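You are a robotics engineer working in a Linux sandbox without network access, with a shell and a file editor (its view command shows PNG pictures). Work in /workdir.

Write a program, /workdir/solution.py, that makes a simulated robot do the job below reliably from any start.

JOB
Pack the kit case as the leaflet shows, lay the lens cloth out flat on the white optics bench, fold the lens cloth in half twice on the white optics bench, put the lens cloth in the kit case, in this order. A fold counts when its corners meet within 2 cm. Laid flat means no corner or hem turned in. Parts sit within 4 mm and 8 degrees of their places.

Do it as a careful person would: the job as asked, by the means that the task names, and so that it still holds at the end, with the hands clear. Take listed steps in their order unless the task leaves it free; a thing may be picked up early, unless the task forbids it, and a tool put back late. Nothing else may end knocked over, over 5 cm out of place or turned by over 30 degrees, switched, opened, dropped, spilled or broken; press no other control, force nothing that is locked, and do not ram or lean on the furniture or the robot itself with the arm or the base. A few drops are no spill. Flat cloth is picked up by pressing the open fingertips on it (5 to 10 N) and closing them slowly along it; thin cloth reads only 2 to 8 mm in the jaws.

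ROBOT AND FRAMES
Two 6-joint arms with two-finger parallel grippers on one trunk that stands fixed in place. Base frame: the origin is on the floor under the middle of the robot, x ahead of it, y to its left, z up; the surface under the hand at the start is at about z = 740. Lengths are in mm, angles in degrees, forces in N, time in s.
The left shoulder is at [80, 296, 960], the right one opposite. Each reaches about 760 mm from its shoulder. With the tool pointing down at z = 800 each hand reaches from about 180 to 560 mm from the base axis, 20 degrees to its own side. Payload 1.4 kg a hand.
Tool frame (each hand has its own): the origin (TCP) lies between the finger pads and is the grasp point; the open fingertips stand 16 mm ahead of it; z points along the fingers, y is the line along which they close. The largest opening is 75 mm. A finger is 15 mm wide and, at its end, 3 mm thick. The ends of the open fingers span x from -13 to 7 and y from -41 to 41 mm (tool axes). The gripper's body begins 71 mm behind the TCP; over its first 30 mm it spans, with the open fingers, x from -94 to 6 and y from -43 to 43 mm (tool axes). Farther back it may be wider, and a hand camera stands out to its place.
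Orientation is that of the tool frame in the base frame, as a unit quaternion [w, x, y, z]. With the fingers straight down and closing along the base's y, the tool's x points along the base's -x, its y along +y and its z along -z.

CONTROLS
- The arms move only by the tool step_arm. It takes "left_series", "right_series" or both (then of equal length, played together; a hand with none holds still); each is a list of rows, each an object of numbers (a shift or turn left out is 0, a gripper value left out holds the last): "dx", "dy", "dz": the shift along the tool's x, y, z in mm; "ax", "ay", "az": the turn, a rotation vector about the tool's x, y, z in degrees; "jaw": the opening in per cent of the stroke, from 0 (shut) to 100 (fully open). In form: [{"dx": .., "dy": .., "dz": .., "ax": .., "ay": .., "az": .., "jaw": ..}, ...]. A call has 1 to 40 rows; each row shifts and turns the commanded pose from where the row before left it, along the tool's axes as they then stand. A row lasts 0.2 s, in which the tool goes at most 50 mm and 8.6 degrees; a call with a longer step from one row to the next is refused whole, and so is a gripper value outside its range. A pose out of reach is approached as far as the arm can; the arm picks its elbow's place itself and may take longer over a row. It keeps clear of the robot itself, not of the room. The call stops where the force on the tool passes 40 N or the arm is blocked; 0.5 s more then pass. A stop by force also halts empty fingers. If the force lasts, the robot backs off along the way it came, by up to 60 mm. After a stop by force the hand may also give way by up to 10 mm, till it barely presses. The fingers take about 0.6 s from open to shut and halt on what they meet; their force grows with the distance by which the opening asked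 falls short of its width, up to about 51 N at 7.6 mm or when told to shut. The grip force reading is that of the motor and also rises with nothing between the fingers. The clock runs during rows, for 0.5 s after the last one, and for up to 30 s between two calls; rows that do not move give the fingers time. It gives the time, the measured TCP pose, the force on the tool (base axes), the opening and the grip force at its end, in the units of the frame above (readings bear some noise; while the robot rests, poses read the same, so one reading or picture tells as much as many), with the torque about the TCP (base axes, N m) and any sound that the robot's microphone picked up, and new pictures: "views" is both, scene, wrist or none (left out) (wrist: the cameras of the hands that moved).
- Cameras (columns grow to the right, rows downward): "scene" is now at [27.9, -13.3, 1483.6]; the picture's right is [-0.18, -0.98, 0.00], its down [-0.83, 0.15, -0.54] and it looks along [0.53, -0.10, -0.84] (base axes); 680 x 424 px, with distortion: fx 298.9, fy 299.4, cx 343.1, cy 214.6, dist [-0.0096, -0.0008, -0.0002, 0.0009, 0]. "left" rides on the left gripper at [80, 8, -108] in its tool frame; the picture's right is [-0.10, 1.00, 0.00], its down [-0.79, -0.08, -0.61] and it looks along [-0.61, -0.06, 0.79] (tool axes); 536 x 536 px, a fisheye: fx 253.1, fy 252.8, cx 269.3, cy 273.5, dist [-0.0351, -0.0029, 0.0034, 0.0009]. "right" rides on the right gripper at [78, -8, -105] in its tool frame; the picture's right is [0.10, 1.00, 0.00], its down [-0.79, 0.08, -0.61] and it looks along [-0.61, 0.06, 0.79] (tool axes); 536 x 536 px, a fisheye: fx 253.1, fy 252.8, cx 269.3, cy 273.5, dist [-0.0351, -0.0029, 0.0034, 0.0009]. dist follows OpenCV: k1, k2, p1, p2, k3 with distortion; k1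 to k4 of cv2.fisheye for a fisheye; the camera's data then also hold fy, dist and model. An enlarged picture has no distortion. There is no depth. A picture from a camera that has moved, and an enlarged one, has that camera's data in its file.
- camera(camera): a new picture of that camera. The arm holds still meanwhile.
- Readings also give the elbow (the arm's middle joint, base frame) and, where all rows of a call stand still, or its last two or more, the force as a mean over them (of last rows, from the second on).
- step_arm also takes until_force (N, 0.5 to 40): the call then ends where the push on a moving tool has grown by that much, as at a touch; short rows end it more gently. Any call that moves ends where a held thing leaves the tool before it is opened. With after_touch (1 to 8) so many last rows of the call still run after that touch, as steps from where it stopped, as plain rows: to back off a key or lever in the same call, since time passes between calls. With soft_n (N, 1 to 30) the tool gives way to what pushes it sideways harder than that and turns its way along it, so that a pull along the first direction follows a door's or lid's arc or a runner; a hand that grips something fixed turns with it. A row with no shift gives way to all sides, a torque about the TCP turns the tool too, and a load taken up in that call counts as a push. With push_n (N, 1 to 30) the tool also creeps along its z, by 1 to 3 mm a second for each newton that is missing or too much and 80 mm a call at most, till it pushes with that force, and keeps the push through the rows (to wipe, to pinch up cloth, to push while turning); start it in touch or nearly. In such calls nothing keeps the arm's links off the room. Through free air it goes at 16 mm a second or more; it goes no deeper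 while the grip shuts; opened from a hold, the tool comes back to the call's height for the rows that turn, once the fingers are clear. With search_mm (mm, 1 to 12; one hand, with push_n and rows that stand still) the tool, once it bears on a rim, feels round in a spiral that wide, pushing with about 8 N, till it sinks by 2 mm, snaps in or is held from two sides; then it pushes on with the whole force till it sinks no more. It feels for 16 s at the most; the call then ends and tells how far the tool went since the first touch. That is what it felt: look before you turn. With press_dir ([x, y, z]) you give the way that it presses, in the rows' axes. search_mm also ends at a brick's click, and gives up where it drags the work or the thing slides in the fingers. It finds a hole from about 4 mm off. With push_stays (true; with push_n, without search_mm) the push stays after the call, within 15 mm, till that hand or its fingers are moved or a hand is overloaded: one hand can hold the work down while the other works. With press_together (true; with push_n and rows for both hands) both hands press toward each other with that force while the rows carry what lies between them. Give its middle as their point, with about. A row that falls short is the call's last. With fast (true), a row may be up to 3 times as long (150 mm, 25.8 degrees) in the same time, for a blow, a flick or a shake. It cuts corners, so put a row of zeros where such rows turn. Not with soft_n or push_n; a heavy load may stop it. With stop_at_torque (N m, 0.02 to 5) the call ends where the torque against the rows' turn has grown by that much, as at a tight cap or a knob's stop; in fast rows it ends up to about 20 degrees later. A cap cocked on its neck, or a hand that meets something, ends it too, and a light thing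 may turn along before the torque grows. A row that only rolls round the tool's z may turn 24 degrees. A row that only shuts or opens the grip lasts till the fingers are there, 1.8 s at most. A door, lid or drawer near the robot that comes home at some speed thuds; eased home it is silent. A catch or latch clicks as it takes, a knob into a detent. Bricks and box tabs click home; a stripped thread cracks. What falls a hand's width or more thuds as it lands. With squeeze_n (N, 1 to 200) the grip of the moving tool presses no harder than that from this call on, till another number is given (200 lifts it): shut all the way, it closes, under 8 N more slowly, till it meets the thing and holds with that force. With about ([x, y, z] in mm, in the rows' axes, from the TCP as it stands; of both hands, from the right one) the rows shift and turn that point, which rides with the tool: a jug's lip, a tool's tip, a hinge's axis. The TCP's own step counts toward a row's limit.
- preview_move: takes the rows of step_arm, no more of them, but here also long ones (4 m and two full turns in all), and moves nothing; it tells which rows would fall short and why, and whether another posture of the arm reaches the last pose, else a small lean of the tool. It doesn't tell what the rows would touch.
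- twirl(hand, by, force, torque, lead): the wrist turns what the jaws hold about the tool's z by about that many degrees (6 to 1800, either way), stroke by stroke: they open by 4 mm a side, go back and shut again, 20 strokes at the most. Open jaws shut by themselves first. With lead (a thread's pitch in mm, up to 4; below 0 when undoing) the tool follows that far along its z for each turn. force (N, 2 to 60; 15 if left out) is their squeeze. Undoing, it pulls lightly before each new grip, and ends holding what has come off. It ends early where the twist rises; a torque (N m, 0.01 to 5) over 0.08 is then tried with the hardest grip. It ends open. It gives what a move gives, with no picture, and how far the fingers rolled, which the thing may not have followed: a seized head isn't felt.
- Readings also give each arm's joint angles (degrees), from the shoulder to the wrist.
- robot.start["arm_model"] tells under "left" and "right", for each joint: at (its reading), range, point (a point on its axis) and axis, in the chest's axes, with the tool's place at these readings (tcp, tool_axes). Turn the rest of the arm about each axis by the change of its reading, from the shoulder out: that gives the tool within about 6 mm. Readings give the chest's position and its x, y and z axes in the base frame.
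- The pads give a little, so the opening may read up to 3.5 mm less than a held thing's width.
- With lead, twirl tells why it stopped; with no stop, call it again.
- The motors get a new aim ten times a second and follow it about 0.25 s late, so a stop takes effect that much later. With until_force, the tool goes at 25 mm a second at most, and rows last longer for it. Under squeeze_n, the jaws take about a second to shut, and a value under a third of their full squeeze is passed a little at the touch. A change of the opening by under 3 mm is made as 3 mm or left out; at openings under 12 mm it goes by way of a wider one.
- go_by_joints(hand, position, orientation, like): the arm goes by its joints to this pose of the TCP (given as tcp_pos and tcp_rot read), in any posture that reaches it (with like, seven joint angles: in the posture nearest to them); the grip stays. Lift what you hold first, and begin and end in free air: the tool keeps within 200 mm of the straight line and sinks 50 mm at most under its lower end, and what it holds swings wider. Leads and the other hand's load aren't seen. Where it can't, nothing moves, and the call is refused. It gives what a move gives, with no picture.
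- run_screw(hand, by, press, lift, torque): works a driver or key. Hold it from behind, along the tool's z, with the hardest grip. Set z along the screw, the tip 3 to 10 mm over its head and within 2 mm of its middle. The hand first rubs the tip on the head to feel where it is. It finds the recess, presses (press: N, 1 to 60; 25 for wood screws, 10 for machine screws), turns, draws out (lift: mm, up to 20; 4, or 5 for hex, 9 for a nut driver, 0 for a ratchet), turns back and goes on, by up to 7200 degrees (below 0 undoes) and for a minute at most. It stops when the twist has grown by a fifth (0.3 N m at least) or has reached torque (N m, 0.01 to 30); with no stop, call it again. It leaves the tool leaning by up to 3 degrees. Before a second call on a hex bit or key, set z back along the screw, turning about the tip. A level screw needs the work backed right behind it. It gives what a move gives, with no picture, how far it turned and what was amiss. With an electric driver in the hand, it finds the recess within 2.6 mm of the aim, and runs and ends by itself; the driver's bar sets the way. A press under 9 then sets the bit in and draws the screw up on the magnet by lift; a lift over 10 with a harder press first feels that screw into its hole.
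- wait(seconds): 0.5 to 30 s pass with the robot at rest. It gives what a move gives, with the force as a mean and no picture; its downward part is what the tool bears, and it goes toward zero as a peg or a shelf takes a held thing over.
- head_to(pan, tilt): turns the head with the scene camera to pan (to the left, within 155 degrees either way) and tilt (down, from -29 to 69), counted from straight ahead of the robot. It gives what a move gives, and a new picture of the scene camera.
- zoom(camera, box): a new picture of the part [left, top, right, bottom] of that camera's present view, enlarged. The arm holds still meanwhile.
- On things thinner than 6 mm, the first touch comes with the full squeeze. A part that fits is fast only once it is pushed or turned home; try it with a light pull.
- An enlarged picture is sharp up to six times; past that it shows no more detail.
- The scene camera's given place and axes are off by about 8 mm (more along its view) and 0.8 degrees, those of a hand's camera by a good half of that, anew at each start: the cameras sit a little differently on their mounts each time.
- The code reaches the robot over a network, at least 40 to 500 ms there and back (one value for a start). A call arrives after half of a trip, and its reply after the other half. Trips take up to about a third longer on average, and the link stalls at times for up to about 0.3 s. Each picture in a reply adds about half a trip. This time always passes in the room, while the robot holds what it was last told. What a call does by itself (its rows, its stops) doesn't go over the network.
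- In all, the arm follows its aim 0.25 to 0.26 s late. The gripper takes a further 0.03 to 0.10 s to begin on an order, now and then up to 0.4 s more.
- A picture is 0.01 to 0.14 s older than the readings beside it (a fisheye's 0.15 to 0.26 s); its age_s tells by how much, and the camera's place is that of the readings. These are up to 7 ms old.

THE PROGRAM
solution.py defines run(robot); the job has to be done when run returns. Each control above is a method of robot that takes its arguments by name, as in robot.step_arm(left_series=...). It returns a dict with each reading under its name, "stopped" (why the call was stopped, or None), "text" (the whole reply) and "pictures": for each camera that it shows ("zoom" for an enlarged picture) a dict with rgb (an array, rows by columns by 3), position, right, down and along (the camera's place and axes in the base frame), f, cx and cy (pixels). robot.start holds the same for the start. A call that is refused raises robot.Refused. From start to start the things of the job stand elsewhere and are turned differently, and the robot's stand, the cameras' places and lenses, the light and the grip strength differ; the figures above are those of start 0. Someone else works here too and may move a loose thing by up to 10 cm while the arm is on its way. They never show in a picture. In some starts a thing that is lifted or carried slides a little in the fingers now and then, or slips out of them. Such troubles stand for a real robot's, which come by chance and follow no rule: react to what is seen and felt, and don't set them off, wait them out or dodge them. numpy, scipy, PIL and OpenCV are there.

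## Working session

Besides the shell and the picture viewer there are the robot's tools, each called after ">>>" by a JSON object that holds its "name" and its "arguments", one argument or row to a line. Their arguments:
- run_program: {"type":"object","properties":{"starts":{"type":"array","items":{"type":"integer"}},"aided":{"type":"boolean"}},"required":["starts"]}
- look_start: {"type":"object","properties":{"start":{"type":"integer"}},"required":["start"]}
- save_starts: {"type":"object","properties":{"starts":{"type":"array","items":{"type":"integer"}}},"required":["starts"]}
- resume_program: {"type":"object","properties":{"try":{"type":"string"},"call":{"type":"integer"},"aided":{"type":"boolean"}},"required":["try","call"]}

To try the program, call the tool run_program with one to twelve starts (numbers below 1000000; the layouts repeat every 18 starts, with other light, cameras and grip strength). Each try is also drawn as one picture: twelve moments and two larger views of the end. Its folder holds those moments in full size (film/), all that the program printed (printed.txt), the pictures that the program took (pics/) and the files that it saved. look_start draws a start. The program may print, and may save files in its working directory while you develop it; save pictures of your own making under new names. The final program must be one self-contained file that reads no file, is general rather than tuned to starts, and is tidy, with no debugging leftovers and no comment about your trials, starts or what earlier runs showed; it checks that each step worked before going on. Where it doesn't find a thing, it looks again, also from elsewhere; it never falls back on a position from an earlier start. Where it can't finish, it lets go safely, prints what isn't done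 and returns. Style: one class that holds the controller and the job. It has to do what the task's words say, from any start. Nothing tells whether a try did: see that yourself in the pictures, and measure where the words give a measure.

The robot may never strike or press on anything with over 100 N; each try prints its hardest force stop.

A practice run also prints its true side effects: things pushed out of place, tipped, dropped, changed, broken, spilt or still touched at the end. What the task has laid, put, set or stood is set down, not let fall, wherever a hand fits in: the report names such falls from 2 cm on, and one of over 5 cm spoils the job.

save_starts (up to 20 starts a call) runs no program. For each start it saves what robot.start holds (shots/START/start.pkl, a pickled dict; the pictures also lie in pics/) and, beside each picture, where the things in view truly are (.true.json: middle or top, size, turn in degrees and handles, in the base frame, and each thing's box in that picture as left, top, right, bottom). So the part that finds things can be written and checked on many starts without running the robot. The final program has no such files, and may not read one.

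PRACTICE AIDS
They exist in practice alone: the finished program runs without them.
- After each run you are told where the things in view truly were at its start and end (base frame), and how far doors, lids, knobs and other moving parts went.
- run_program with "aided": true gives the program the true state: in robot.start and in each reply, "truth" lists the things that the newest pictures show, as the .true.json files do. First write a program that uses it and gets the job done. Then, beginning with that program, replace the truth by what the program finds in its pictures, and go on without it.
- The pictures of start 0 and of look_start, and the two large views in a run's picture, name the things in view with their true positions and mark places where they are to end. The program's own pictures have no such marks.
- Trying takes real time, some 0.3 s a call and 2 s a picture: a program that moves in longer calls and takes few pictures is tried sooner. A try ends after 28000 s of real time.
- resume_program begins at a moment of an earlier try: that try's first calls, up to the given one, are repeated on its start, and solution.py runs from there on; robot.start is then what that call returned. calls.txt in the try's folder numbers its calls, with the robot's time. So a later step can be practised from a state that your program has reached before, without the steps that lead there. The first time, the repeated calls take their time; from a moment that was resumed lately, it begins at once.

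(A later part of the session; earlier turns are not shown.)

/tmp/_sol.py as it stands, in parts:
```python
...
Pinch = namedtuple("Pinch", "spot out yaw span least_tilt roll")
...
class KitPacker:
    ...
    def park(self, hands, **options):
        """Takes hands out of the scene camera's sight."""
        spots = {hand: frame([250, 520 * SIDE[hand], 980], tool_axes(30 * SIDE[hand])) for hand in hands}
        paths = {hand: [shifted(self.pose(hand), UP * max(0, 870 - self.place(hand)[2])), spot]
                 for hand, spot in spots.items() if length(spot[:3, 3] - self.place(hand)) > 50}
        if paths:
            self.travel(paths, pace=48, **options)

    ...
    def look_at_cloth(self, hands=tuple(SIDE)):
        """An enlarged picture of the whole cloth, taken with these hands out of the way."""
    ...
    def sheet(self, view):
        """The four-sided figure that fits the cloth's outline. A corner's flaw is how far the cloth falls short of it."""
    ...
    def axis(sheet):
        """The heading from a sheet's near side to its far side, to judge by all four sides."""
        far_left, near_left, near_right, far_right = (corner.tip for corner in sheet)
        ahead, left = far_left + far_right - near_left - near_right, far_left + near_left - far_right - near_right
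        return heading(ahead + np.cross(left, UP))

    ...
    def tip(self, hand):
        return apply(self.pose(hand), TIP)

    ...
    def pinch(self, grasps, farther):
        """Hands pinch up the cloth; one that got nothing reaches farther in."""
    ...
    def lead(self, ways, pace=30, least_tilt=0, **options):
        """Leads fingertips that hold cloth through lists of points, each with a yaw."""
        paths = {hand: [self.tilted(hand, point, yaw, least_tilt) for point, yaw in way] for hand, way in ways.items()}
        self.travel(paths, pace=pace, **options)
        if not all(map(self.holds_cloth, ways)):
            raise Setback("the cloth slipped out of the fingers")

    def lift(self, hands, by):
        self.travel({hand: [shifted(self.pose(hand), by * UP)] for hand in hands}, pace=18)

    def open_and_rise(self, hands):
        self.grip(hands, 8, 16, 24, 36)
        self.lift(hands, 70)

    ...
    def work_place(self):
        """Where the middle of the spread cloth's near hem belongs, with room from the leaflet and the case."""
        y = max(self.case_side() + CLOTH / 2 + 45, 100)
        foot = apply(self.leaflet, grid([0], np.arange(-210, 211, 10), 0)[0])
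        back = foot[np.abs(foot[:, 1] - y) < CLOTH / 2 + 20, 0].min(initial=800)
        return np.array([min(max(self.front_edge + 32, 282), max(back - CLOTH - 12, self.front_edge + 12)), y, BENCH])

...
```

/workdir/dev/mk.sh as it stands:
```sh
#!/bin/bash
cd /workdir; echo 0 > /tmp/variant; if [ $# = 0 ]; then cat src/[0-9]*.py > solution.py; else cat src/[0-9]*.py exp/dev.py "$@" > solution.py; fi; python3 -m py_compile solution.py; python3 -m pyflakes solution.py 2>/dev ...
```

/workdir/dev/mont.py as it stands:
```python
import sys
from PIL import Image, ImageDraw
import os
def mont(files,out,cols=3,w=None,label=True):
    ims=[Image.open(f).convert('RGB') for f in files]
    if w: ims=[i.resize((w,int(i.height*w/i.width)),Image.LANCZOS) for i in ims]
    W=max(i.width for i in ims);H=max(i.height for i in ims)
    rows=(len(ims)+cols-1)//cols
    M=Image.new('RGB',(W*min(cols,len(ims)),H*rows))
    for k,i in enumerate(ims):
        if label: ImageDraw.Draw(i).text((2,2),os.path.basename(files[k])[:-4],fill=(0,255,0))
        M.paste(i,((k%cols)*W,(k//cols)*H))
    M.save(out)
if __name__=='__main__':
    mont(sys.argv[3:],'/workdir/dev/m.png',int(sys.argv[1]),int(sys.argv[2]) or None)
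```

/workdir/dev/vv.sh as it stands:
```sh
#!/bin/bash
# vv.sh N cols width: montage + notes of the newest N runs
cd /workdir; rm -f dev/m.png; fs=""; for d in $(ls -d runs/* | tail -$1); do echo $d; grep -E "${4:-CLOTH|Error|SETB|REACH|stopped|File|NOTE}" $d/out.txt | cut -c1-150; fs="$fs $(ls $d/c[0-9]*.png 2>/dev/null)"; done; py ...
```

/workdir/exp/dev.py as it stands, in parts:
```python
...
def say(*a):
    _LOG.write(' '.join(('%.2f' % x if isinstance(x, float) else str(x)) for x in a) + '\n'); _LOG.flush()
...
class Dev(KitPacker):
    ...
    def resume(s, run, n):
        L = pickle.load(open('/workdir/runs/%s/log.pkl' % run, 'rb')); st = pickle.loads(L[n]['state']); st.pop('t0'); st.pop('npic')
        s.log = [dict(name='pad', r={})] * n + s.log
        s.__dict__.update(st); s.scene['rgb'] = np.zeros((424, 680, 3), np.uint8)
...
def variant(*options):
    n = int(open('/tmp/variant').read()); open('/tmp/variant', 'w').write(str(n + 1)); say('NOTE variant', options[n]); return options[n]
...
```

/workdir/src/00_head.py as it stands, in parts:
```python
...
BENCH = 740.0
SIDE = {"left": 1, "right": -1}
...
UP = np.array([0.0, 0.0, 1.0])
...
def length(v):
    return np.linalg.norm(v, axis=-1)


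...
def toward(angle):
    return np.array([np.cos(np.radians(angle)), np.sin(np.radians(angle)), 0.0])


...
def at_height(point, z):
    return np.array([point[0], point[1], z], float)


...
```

View /workdir/dev/m.png

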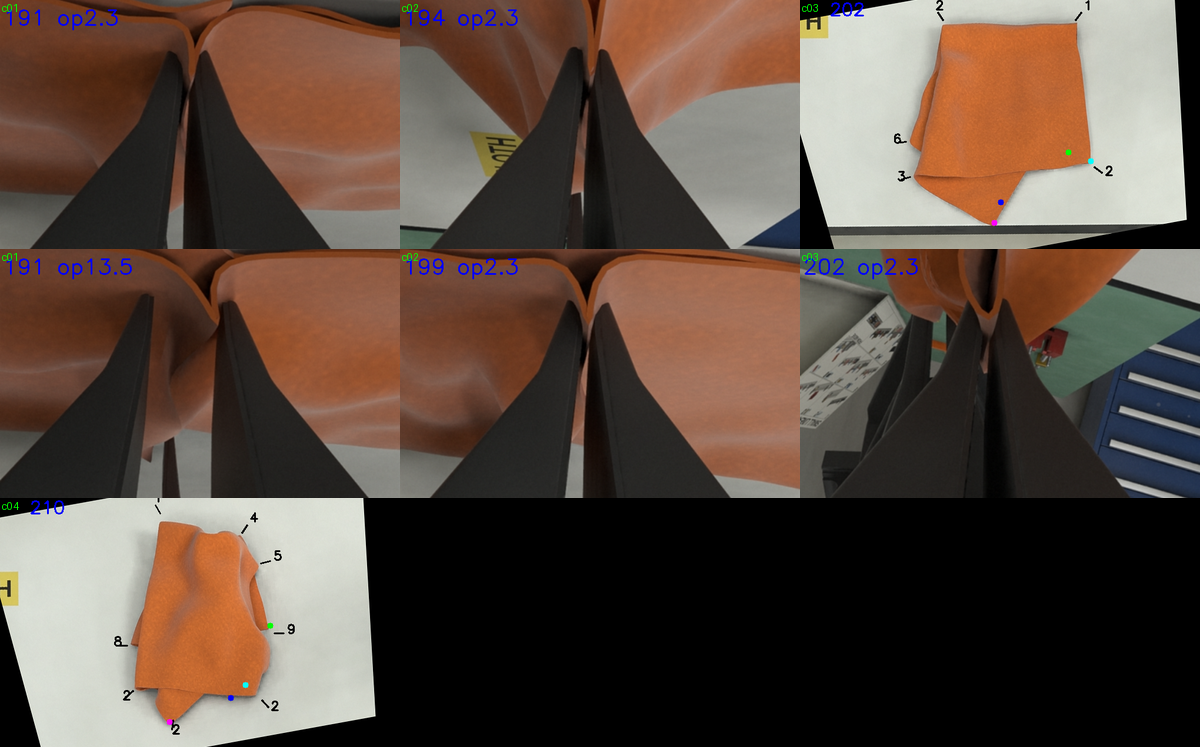

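```bash
cd /workdir
cat > exp/e47.py <<'E'
H,SL,XE=45,2,195
def fold(self,_,sheet):
    ahead,inset,span=self.axis(sheet),14,46
    ends = {"left": sheet.far_left.tip + sheet.near_left.tip, "right": sheet.far_right.tip + sheet.near_right.tip}
    spots = {hand: ends[hand] / 2 - side * inset * toward(ahead + 90) for hand, side in SIDE.items()}
    self.pinch({hand: Pinch(spots[hand] + span / 2 * toward(ahead), ahead + 180, ahead - 90 * side, span, 0, 0) for hand, side in SIDE.items()}, 0)
    x, y, edge = (self.tip("left") + self.tip("right"))[0] / 2, self.work_place()[1]+20, self.front_edge
    width = length(self.tip("left") - self.tip("right")) + 14
    def both(pace, *way):
        self.lead({hand: [(np.array([x, y + side * width / 2, BENCH + z]), -90 * side) for x, z in way] for hand, side in SIDE.items()}, pace, rest=1)
    self.lift(SIDE, 60); both(18, (x, 120), (x - 40, 175)); both(22, (edge - 30, 175), (edge - 30, 95))
    both(16, (edge + 40, 85), (edge + 120, 50), (edge + XE, 12))
def page(k):
    A,B=k.tip('left'),k.tip('right'); say('NOTE page',len(k.log)-1,A,B); O=at_height((A+B)/2+[20,0,0],BENCH); R=length((A-B)[:2])/2
    k.open_and_rise(['right']); k.park(['right']); k.cl('',O-[80,0,0],170)
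    r=np.sqrt(R**2-H**2)-SL
    for angs in ((100,115,130),(145,160,175),(190,205),(220,235),(250,260)):
        k.lead({'left':[(O+r*toward(a)+H*UP,a-185) for a in angs]},14,rest=1); k.cl('%d'%angs[-1],O-[80,0,0],170)
    k.lead({'left':[(B+[0,3,4],90)]},10,rest=1); k.cl('down',O-[80,0,0],170)
    k.open_and_rise(['left']); k.look_at_cloth()
def main(k):
    run,n,g=variant(*CASES); globals().update(g); k.resume(run,n)
    if run.startswith('065'): v=KitPacker.look_at_cloth(k); fold(k,v,k.sheet(v))
    page(k)
E
cat > exp/c.py <<'E'
CASES=[('065_start2',133,{})]
E
dev/mk.sh exp/e47.py exp/c.py
```

```text
(no output)
```

>>> {"name": "resume_program", "arguments": {
  "try": "065_start2",
  "call": 133,
  "aided": true
}}

```text
start 2: the program ran to its end; ended at 403 s after 32 calls; force stops 0; side effects: none; picture: runs/113_start2/film.png
truly, at the start (base frame, mm): vision camera middle [576.0, -184.0, 765.0], turned -124.0 degrees; camera lens middle [466.0, -75.0, 765.0], turned 121.0 degrees; dust cap middle [387.0, -229.0, 748.0], turned 40.0 degrees; lens cap middle [566.0, -73.0, 748.0], turned -89.0 degrees; lens cloth middle [431.0, 240.0, 763.0], its own corners [[408.0, 292.0, 741.0], [462.0, 242.0, 741.0], [488.0, 109.0, 741.0], [409.0, 245.0, 786.0]], 20% lying open; white optics bench top [555.0, -80.0, 740.0], turned -90.0 degrees; kit case top [410.0, -405.0, 744.0], turned -90.0 degrees; kit case middle [448.0, -405.0, 757.0], turned -90.0 degrees
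truly, at the end (base frame, mm): vision camera middle [556.0, -351.0, 769.0], turned -180.0 degrees; camera lens middle [556.0, -458.0, 769.0], turned 76.0 degrees; dust cap middle [556.0, -351.0, 798.0], turned 26.0 degrees; lens cap middle [556.0, -458.0, 796.0], turned -134.0 degrees; lens cloth middle [397.0, 40.0, 745.0], its own corners [[323.0, -35.0, 745.0], [324.0, -6.0, 754.0], [330.0, -21.0, 747.0], [321.0, -32.0, 749.0]], 27% lying open; white optics bench top [555.0, -80.0, 740.0], turned -90.0 degrees; kit case top [410.0, -405.0, 744.0], turned -90.0 degrees; kit case middle [448.0, -405.0, 757.0], turned -90.0 degrees; small carriage middle [395.0, 860.0, 767.0], turned -98.0 degrees
```

```bash
cd /workdir; dev/vv.sh 1 4 420 'FOLD|SETB|Error|REACH|NOTE pa|CLOTH|stopped'
```

```text
runs/113_start2
NOTE page 144 [447.6 256.8 752.7] [449.9 -13.7 755.1]
CLOTH 148  [[332, -29, 745], [330, 268, 741], [330, 264, 754], [330, -26, 750]] 0.48 769.00 sides [297.  14. 290.   6.] 
CLOTH 150 130 [[333, -29, 745], [334, 269, 741], [333, 264, 754], [331, -25, 750]] 0.42 797.00 sides [298.  14. 289.   7.] 
CLOTH 152 175 [[333, -29, 745], [317, 246, 758], [309, 237, 743], [331, -25, 750]] 0.36 801.00 sides [276.  19. 263.   7.] 
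CLOTH 154 205 [[333, -29, 745], [284, 163, 745], [277, 144, 741], [331, -25, 750]] 0.35 801.00 sides [198.  21. 178.   7.] 
CLOTH 156 235 [[333, -29, 745], [292, 63, 745], [295, 44, 741], [331, -26, 749]] 0.30 802.00 sides [101.  20.  79.   5.] 
CLOTH 158 260 [[335, -30, 745], [336, 0, 753], [342, -15, 747], [334, -27, 749]] 0.27 803.00 sides [31. 17. 15.  5.] 
CLOTH 160 down [[333, -29, 745], [335, 0, 754], [340, -15, 747], [331, -26, 749]] 0.27 778.00 sides [30. 17. 14.  5.] 
CLOTH 165 open 0.27 sides [30 18 14  5] z [ 5 14  7  9] seen [149 153 154 155] 3 [1 4 2 8] x 328..490
```

View /workdir/dev/m.png

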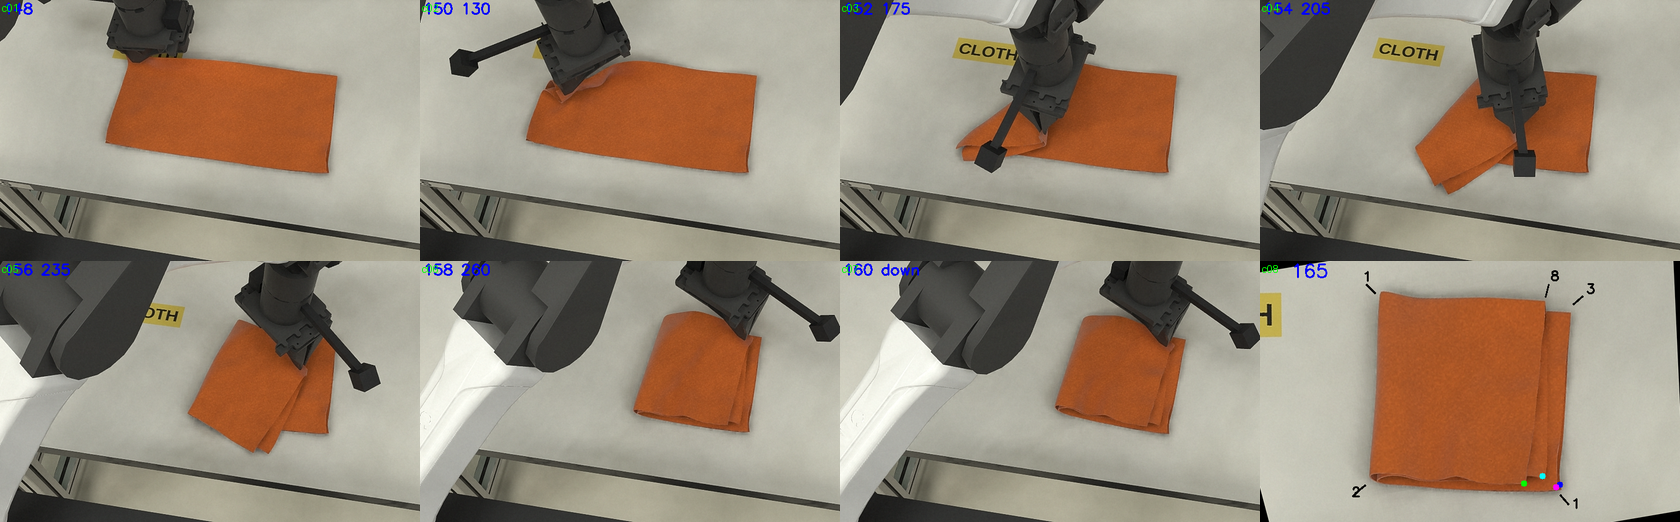

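```bash
cd /workdir; wc -l src/*.py; cat exp/e47.py; cat dev/mk.sh; cat src/80_fold.py
```

```text
  293 src/00_head.py
  376 src/10_core.py
  142 src/20_motion.py
  119 src/30_find.py
  242 src/40_pack.py
  113 src/50_see_cloth.py
  118 src/60_cloth.py
  108 src/70_spread.py
   94 src/80_fold.py
   42 src/90_run.py
 1647 total
H,SL,XE=45,2,195
def fold(self,_,sheet):
    ahead,inset,span=self.axis(sheet),14,46
    ends = {"left": sheet.far_left.tip + sheet.near_left.tip, "right": sheet.far_right.tip + sheet.near_right.tip}
    spots = {hand: ends[hand] / 2 - side * inset * toward(ahead + 90) for hand, side in SIDE.items()}
    self.pinch({hand: Pinch(spots[hand] + span / 2 * toward(ahead), ahead + 180, ahead - 90 * side, span, 0, 0) for hand, side in SIDE.items()}, 0)
    x, y, edge = (self.tip("left") + self.tip("right"))[0] / 2, self.work_place()[1]+20, self.front_edge
    width = length(self.tip("left") - self.tip("right")) + 14
    def both(pace, *way):
        self.lead({hand: [(np.array([x, y + side * width / 2, BENCH + z]), -90 * side) for x, z in way] for hand, side in SIDE.items()}, pace, rest=1)
    self.lift(SIDE, 60); both(18, (x, 120), (x - 40, 175)); both(22, (edge - 30, 175), (edge - 30, 95))
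    both(16, (edge + 40, 85), (edge + 120, 50), (edge + XE, 12))
def page(k):
    A,B=k.tip('left'),k.tip('right'); say('NOTE page',len(k.log)-1,A,B); O=at_height((A+B)/2+[20,0,0],BENCH); R=length((A-B)[:2])/2
    k.open_and_rise(['right']); k.park(['right']); k.cl('',O-[80,0,0],170)
    r=np.sqrt(R**2-H**2)-SL
    for angs in ((100,115,130),(145,160,175),(190,205),(220,235),(250,260)):
        k.lead({'left':[(O+r*toward(a)+H*UP,a-185) for a in angs]},14,rest=1); k.cl('%d'%angs[-1],O-[80,0,0],170)
    k.lead({'left':[(B+[0,3,4],90)]},10,rest=1); k.cl('down',O-[80,0,0],170)
    k.open_and_rise(['left']); k.look_at_cloth()
def main(k):
    run,n,g=variant(*CASES); globals().update(g); k.resume(run,n)
    if run.startswith('065'): v=KitPacker.look_at_cloth(k); fold(k,v,k.sheet(v))
    page(k)
#!/bin/bash
cd /workdir; echo 0 > /tmp/variant; if [ $# = 0 ]; then cat src/[0-9]*.py > solution.py; else cat src/[0-9]*.py exp/dev.py "$@" > solution.py; fi; python3 -m py_compile solution.py; python3 -m pyflakes solution.py 2>/dev/null | grep -v redefin | head

    # ------------------------------------------------------------------ folding and stowing the cloth

    def fold(self, _, sheet):
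        """Both hands lift the cloth by its middle line, so that its halves hang side by side, and lay these down as one."""
        ahead, inset, span = self.axis(sheet), 14, SPAN[self.folds]
        ends = {"left": sheet.far_left.tip + sheet.near_left.tip, "right": sheet.far_right.tip + sheet.near_right.tip}
        spots = {hand: ends[hand] / 2 - side * inset * toward(ahead + 90) for hand, side in SIDE.items()}
        least_tilt = self.tilt_apart(length(spots["left"] - spots["right"]))
        self.pinch({hand: Pinch(spots[hand] + (span / 2 + BIAS[hand][self.folds]) * toward(ahead), ahead + 180, ahead - 90 * side, span, least_tilt, 0)
                    for hand, side in SIDE.items()}, 0)
        x, y, edge = (self.tip("left") + self.tip("right"))[0] / 2, self.work_place()[1] - 50 * self.folds, self.front_edge
        width = length(self.tip("left") - self.tip("right")) + 14
        def both(pace, *way):
            self.lead({hand: [(np.array([x, y + side * width / 2, BENCH + z]), -90 * side) for x, z in way]
                       for hand, side in SIDE.items()}, pace, least_tilt, rest=1)
        self.lift(SIDE, 60)
        both(18, (x, 120), (x - 40, 175))
        both(22, (edge - 30, 175), (edge - 30, 95))
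        both(16, (edge + 40, 85), (edge + 120, 50), (edge + END[0], END[1]))
        self.open_and_rise(SIDE)
        self.crease = 0

    def slide(self, sheet, goal, by):
        """Both hands press on the folded cloth and turn it while they move its middle to the goal."""
        tips = np.array([corner.tip for corner in sheet])
        middle, axes = tips.mean(0), turn(self.axis(sheet) * UP)
        reach = np.minimum(np.abs((tips - middle) @ axes).mean(0) - 30, 90) * [1, 1, 0]
        arm = max((axes @ (reach * signs) for signs in box((1, -1), (1, -1), (0,))), key=lambda v: v @ toward(90 - by / 2))
        ways = {hand: [self.tilted(hand, at_height(middle + share * (goal - middle) + side * turn(share * by * UP) @ arm, BENCH + 4),
                                   -45 * side, 21) for share in np.linspace(0, 1, 16)] for hand, side in SIDE.items()}
        self.travel({hand: [shifted(way[0], lift * UP) for lift in (100, 25)] for hand, way in ways.items()}, jaw=0)
        self.move({hand: way[:1] for hand, way in ways.items()}, pace=10, relative=True)
        self.follow({hand: [self.loaded(hand, self.command_for(hand, pose), TIP, -5 * UP) for pose in way]
                     for hand, way in ways.items()}, 12, rest=1)
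        self.press({hand: self.pose(hand) for hand in SIDE}, TIP, [4, 0])
        self.lift(SIDE, 70)
        self.crease += by

    def stow(self, view, sheet):
        """Draws the folded cloth by its spine over the tray's wall; if it hung free, its inner half would fall out."""
        def plan(hand, corners):
            near, far = (corner.tip for corner in corners)
            out = heading(far - near) - 90
            return self.choose_pinch(hand, (near + far) / 2 - 25 * toward(out), out, (0, 12, -12), (90,), 45)
        self.look_for()
        self.pinch_by_sight({"right": [sheet.near_right, sheet.far_right]}, plan)
        tray = self.pose("case") @ frame(TRAY)
        ahead, start = heading(tray[:3, 0]), apply(inverse(tray), self.tip("right"))
        way = [start + 12 * UP] + [(0, y, z) for y, z in ((240, 22), (165, 32), (130, 58), (80, 58), (40, 51), (-10, 41), (-55, 18))
                                   if y < start[1] - 10]
        self.lead({"right": [(apply(tray, point), ahead) for point in way]}, pace=18)
        self.open_and_rise(["right"])

    def out_of_place(self, sheet):
        """Where the folded cloth has to go and by how much it has to turn for the next step, or None if it lies well."""
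        self.crease += wrap(self.axis(sheet) - self.crease, 90)
        tray = apply(self.pose("case"), TRAY)
        x, facing = (self.work_place()[0] + CLOTH / 2, 90) if self.folds == 1 else (tray[0], -90)
        goal, by = np.array([x, max(self.case_side() + 170, 30), BENCH]), wrap(facing - self.crease)
        miss = np.abs(goal - np.mean([corner.tip for corner in sheet], 0))
        return (goal, 1.06 * by) if abs(by) > 12 or miss[0] > 18 * self.folds or miss[1] > 45 else None

    def put_cloth_away(self):
        """Looks at the cloth after every step, and takes the step that its state calls for."""
        smoothed = False
        for _ in range(24):
            view = self.look_at_cloth()
            sheet = self.sheet(view)
            folds = self.count_folds(view, sheet)
            self.folds = -1 if folds is None or folds > self.folds + 1 else folds
            if self.folds == 2 and self.over_tray(self.hem(view)[0], 8):
                return
            curled = [corner for corner in sheet if corner.flaw > 9] if self.folds == 0 and not smoothed else []
            smoothed = len(curled) > 0
            shift = self.out_of_place(sheet) if self.folds > 0 else None
            for corner in curled:
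                self.smooth(corner)
            if shift:
                self.slide(sheet, *shift)
            elif not smoothed:
                (self.spread, self.fold, self.fold, self.stow)[self.folds + 1](view, sheet)
        raise Setback("the cloth does not stay in shape")

    def drop_off(self, hands):
        """Lays cloth that these hands hold down well inside of the bench, with one hand alone."""
        keeper = min(hands, key=lambda hand: -SIDE[hand])
        if self.tip(keeper)[0] < self.front_edge + 60 and len(hands) == 2:
            self.lead({hand: [(self.tip(hand) + [90, 0, 40], self.yaw(hand))] for hand in hands})
        self.grip([OTHER[keeper]], 20, 40)
        self.park([OTHER[keeper]])
        self.trail(keeper, 0)
        self.lead({keeper: [(at_height(self.tip(keeper) + [0, 15 * SIDE[keeper], 0], BENCH + 35), 0)]})
        self.open_and_rise([keeper])
```

```bash
cd /workdir; cat src/60_cloth.py src/70_spread.py
```

```text
    # ------------------------------------------------------------------ handling cloth

    def tip(self, hand):
        return apply(self.pose(hand), TIP)

    def yaw(self, hand):
        return wrap(heading(self.pose(hand)[:3, 1]) - 90)

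    def holds_cloth(self, hand):
        return 0.9 < self.opening(hand) < 15 and self.reply[hand + "_grip_force"] > 2

    def upright(self, hand, point, yaw, roll=0, span=0, least_tilt=0):
        """A pose with the fingertips side by side at a point, tilted no more than is needed, or None."""
        body, other = self.hand_points(hand, span), OTHER[hand]
        neighbour = apply(self.pose(other), np.r_[self.hand_points(other, 0)[::5], [-WRIST_TO_TCP]])
        for tilt in np.arange(least_tilt, 43, 3):
            axes = tool_axes(yaw, tilt, roll)
            pose = frame(point - axes @ TIP + 6 * abs(axes[2, 0]) * UP, axes)
            if self.first_in_reach(hand, [pose], 5) is not None:
                points = apply(pose, body)
                wrists = length(apply(pose, -WRIST_TO_TCP) - neighbour[-1])
                if self.clearance(points) > 4 and wrists > 175 and length(points[::5, None] - neighbour).min() > 45 - 1.2 * least_tilt:
                    return pose
        return None

    def pinch_pose(self, hand, grasp):
        """The pose in which a hand begins to shut: the inner finger rests on the cloth, the outer on the bench."""
        spot, out, yaw, span, least_tilt, roll = grasp
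        middle = self.ground(spot) + UP + span / 2 * toward(out)
        return self.upright(hand, middle, yaw, roll * np.sign(wrap(yaw - out)), span, least_tilt)

    def choose_pinch(self, hand, spot, out, swings, yaws=(90, -90), span=48, least_tilt=0, roll=3.5):
        """The most upright pinch at a spot, turned by one of the swings from the heading out, or None."""
        options = []
        for swing, yaw in itertools.product(swings, yaws):
            room = (spot[0] - self.front_edge - 6) / max(-toward(out + swing)[0], 0.01)
            grasp = Pinch(spot, out + swing, out + swing + yaw, np.clip(room, 28, span), least_tilt, roll)
            pose = self.pinch_pose(hand, grasp)
            if pose is not None:
                twist = abs(np.degrees(joints(hand, pose)[5]))
                options.append((max(np.degrees(np.arccos(-pose[2, 2])), 12) + 0.3 * abs(swing) + 0.03 * twist, grasp))
        return min(options, key=lambda option: option[0])[1] if options else None

    def hover(self, grasps, **options):
        """Brings open hands over the places of their pinches, and gives the poses in which these begin."""
        poses = {hand: grasp and self.pinch_pose(hand, grasp) for hand, grasp in grasps.items()}
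        if any(pose is None for pose in poses.values()):
            raise Setback("a hand cannot get at the cloth")
        far = max(length((pose[:3, 3] - self.place(hand))[:2]) for hand, pose in poses.items()) > 40
        ways = {hand: [shifted(pose, lift * UP) for lift in (100, 55)[not far:]] for hand, pose in poses.items()}
        self.travel(ways, jaw=min(grasp.span for grasp in grasps.values()), **options)
        return poses

    def gather(self, grasps, poses, span):
        """Presses the open fingertips down and closes them slowly, going on where a call is cut short."""
        force = FORCE
        for _ in range(4):
            openings = np.r_[np.arange(min(span, *map(self.opening, poses)), 2, -3.9), np.zeros(6)]
            loads = force * np.minimum(np.arange(len(openings))[::-1] / 3, 1)
            ways = {hand: [shifted(poses[hand], -SLIDE * (grasp.roll > 0) * (span - opening) * toward(grasp.out)) for opening in openings]
                    for hand, grasp in grasps.items()}
            self.press({hand: way[0] for hand, way in ways.items()}, TIP, [force])
            steps = {hand: [self.loaded(hand, self.command_for(hand, pose), TIP, -load * UP) for pose, load in zip(way, loads)]
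                     for hand, way in ways.items()}
            if not self.play(steps, openings, squeeze_n=200)["stopped"]:
                return

    def pinch(self, grasps, farther):
        """Hands pinch up the cloth; one that got nothing reaches farther in."""
        for _ in range(3):
            span = min(grasp.span if grasp else 0 for grasp in grasps.values())
            poses = self.hover({hand: grasp and grasp._replace(span=span) for hand, grasp in grasps.items()})
            self.travel({hand: [shifted(pose, 24 * UP)] for hand, pose in poses.items()})
            self.move({hand: [pose] for hand, pose in poses.items()}, pace=10, relative=True)
            self.gather(grasps, poses, span)
            grasps = {hand: grasp._replace(spot=grasp.spot - farther * toward(grasp.out))
                      for hand, grasp in grasps.items() if not self.holds_cloth(hand)}
            if not grasps:
                return
            self.rise(grasps, BENCH + 50, pace=8, jaw=20)
        raise Setback("the fingers did not get hold of the cloth")

    def pinch_by_sight(self, corners, plan):
        """Each hand looks at its corners from close by; plan(hand, corners) gives the pinch."""
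        self.hover({hand: plan(hand, own) for hand, own in corners.items()}, rest=1, views="wrist")
        seen = {hand: self.sight(self.view(self.reply, hand), own, 18) for hand, own in corners.items()}
        if all(new is old for hand in corners for new, old in zip(seen[hand], corners[hand])):
            raise Setback("the cloth is not where it was")
        self.pinch({hand: plan(hand, own) for hand, own in seen.items()}, 8)

    @staticmethod
    def tilt_apart(apart):
        """The least tilt that keeps two hands clear of each other, if they face each other this far apart."""
        return np.clip((272 - apart) / 4.8, 0, 36)

    def tilted(self, hand, point, yaw, least_tilt):
        """A pose with the fingertips at a point, tilted or leant as the reach needs."""
        bearing = heading(point - SHOULDER * [1, SIDE[hand], 1])
        yaw = bearing + np.clip(yaw - bearing, -102, 102)
        poses = [frame(point, tool_axes(yaw, tilt)) @ frame(-TIP) for tilt in np.arange(max(least_tilt, 6), 38, 3)]
        pose = self.first_in_reach(hand, poses, 5)
        far = length(point - SHOULDER * [1, SIDE[hand], 1]) > 450
        return self.leaning(hand, poses[-1 if far else 0], 5) if pose is None else pose

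    def lead(self, ways, pace=30, least_tilt=0, **options):
        """Leads fingertips that hold cloth through lists of points, each with a yaw."""
        paths = {hand: [self.tilted(hand, point, yaw, least_tilt) for point, yaw in way] for hand, way in ways.items()}
        self.travel(paths, pace=pace, **options)
        if not all(map(self.holds_cloth, ways)):
            raise Setback("the cloth slipped out of the fingers")

    def lift(self, hands, by):
        self.travel({hand: [shifted(self.pose(hand), by * UP)] for hand in hands}, pace=18)

    def open_and_rise(self, hands):
        self.grip(hands, 8, 16, 24, 36)
        self.lift(hands, 70)

    # ------------------------------------------------------------------ spreading the cloth

    def case_side(self):
        return apply(self.pose("case"), SHAPES["case"][0])[:, 1].max()

    def work_place(self):
        """Where the middle of the spread cloth's near hem belongs, with room from the leaflet and the case."""
        y = max(self.case_side() + CLOTH / 2 + 45, 100)
        foot = apply(self.leaflet, grid([0], np.arange(-210, 211, 10), 0)[0])
        back = foot[np.abs(foot[:, 1] - y) < CLOTH / 2 + 20, 0].min(initial=800)
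        return np.array([min(max(self.front_edge + 32, 282), max(back - CLOTH - 12, self.front_edge + 12)), y, BENCH])

    def take_any(self, hands, corners):
        """One of these hands pinches the first of these corners that it can get at. Gives that hand, or None."""
        for corner, order in itertools.product(corners, range(len(hands))):
            hand = sorted(hands, key=lambda hand: -SIDE[hand] * (corner.tip[1] + 60))[order]
            spot = corner.tip - 30 * toward(corner.out)
            grasp = self.choose_pinch(hand, spot, corner.out, (0, 25, -25, 50, -50, 80, -80))
            if grasp:
                self.pinch({hand: grasp}, 14)
                return hand
        return None

    def trail(self, hand, yaw):
        """Lets the cloth hang from a hand, then draws it out on the bench toward that hand's side."""
        side, x, tip = SIDE[hand], max(self.front_edge + 125, 390), self.tip(hand)
        start = max(self.case_side() + 80, -200) if hand == "left" else 330
        way = [np.array([x, start + side * run, BENCH + z]) for run, z in ((70, 425), (0, 415), (120, 295), (290, 125), (420, 60))]
        self.lift([hand], 50)
        self.lead({hand: [(point, yaw) for point in [at_height((tip + way[0]) / 2, BENCH + 300)] + way[:2]]}, pace=36, rest=2)
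        self.lead({hand: [(point, yaw) for point in way[2:]]})

    def take_two_tips(self, view):
        """One hand trails the cloth by a tip, so that it lies like a kite; the other takes a side tip of the kite."""
        points = self.hem(view)[0]
        middle = points.mean(0)
        def promise(corner):
            jut = corner.tip - middle
            return length(jut) + 0.8 * jut @ toward(-28) - 2.5 * corner.flaw + self.random.normal(0, 6 * self.lays)
        blunt = [Corner(point, heading(point - middle), 0) for point in points[::20]]
        holder = self.take_any(SIDE, sorted(self.corners(view), key=promise)[::-1] + sorted(blunt, key=promise)[::-1])
        if holder is None:
            raise Setback("no hand can get at the cloth")
        for yaw, farthest in ((0, 320), (-60, 345), (30, 420)):
            self.trail(holder, yaw * SIDE[holder])
            view, held = self.look_at_cloth([OTHER[holder]]), self.tip(holder)
            tips = [corner for corner in self.corners(view) if 150 + 10 * corner.flaw < length(corner.tip - held) < farthest]
            tips.sort(key=lambda corner: corner.flaw + abs(length(corner.tip - held) - 250) / 20)
            if self.take_any([OTHER[holder]], tips):
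                return
        raise Setback("no second tip of the cloth was found")

    def take_near_hem(self, view):
        """Both hands pinch the best near hem that they can get at, just inside of its corners."""
        for left, right in self.near_hems(view):
            across, least_tilt = heading(left.tip - right.tip), self.tilt_apart(length(left.tip - right.tip) - 26)
            def plan(hand, corners):
                spot = corners[0].tip - 13 * SIDE[hand] * toward(across) + 23 * toward(across - 90)
                return self.choose_pinch(hand, spot, across + 90, (0, 12, -12, 24, -24, 36, -36, 50, -50),
                                         (90 * SIDE[hand],), least_tilt=least_tilt)
            if plan("left", [left]) and plan("right", [right]):
                self.pinch_by_sight({"left": [left], "right": [right]}, plan)
                return True
        return False

    def lay(self):
        """Hangs the cloth taut between the hands and lays it out, away from the robot.

        Drawn up over the bench's edge, its lower hem cannot tuck under. It keeps sharp bends,
        so it is let go while it still slants down from the fingers.
        """
        (near, y, _), edge = self.work_place(), self.front_edge
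        inward = {hand: toward(self.yaw(hand)) @ (self.tip(OTHER[hand]) - self.tip(hand)) > 0 for hand in SIDE}
        def apart():
            return length(self.tip("left") - self.tip("right"))
        def both(*way):
            return {hand: [(np.array([x, y + side * width / 2, BENCH + z]), -side * yaw * inward[hand]) for x, z, yaw in way]
                    for hand, side in SIDE.items()}
        width = max(apart() - 8, 240)
        self.lift(SIDE, 50)
        self.lead(both((near + 70, 170, 70), (near + 50, 315, 80)))
        while apart() > width - 10 and width < 400:
            width += 22
            self.lead(both((near + 50, 315, 80)), pace=12, rest=1)
        width = apart() + 5
        self.lead(both((max(edge - 35, 190), 305, 80), (max(edge - 35, 190), 215, 80)), pace=22)
        self.lead(both((edge + 150, 150, 80), (near + 255, 42, 70)), pace=18)
        self.open_and_rise(SIDE)
        self.lays += 1

    def spread(self, view, _):
        if not self.take_near_hem(view):
            self.take_two_tips(view)
        self.lay()

    def smooth(self, corner):
        """Unrolls a curled corner with shut fingertips and presses it down."""
        for hand in sorted(SIDE, key=lambda hand: -SIDE[hand] * corner.tip[1]):
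            for yaw in corner.out + np.array([90, -90, 0, 180]):
                way = [self.upright(hand, at_height(corner.tip - back * toward(corner.out), BENCH + z), yaw)
                       for back, z in ((50, 100), (50, 25), (46, 5), (24, 5), (16, 10), (8, 9), (6, 1))]
                if all(pose is not None for pose in way):
                    self.travel({hand: way[:2]}, jaw=0)
                    self.go(hand, *way[2:], pace=5, relative=True)
                    self.press({hand: way[-1]}, TIP, [5, 5, 0])
                    self.rise([hand], BENCH + 70, pace=15)
                    return self.park([hand])
```

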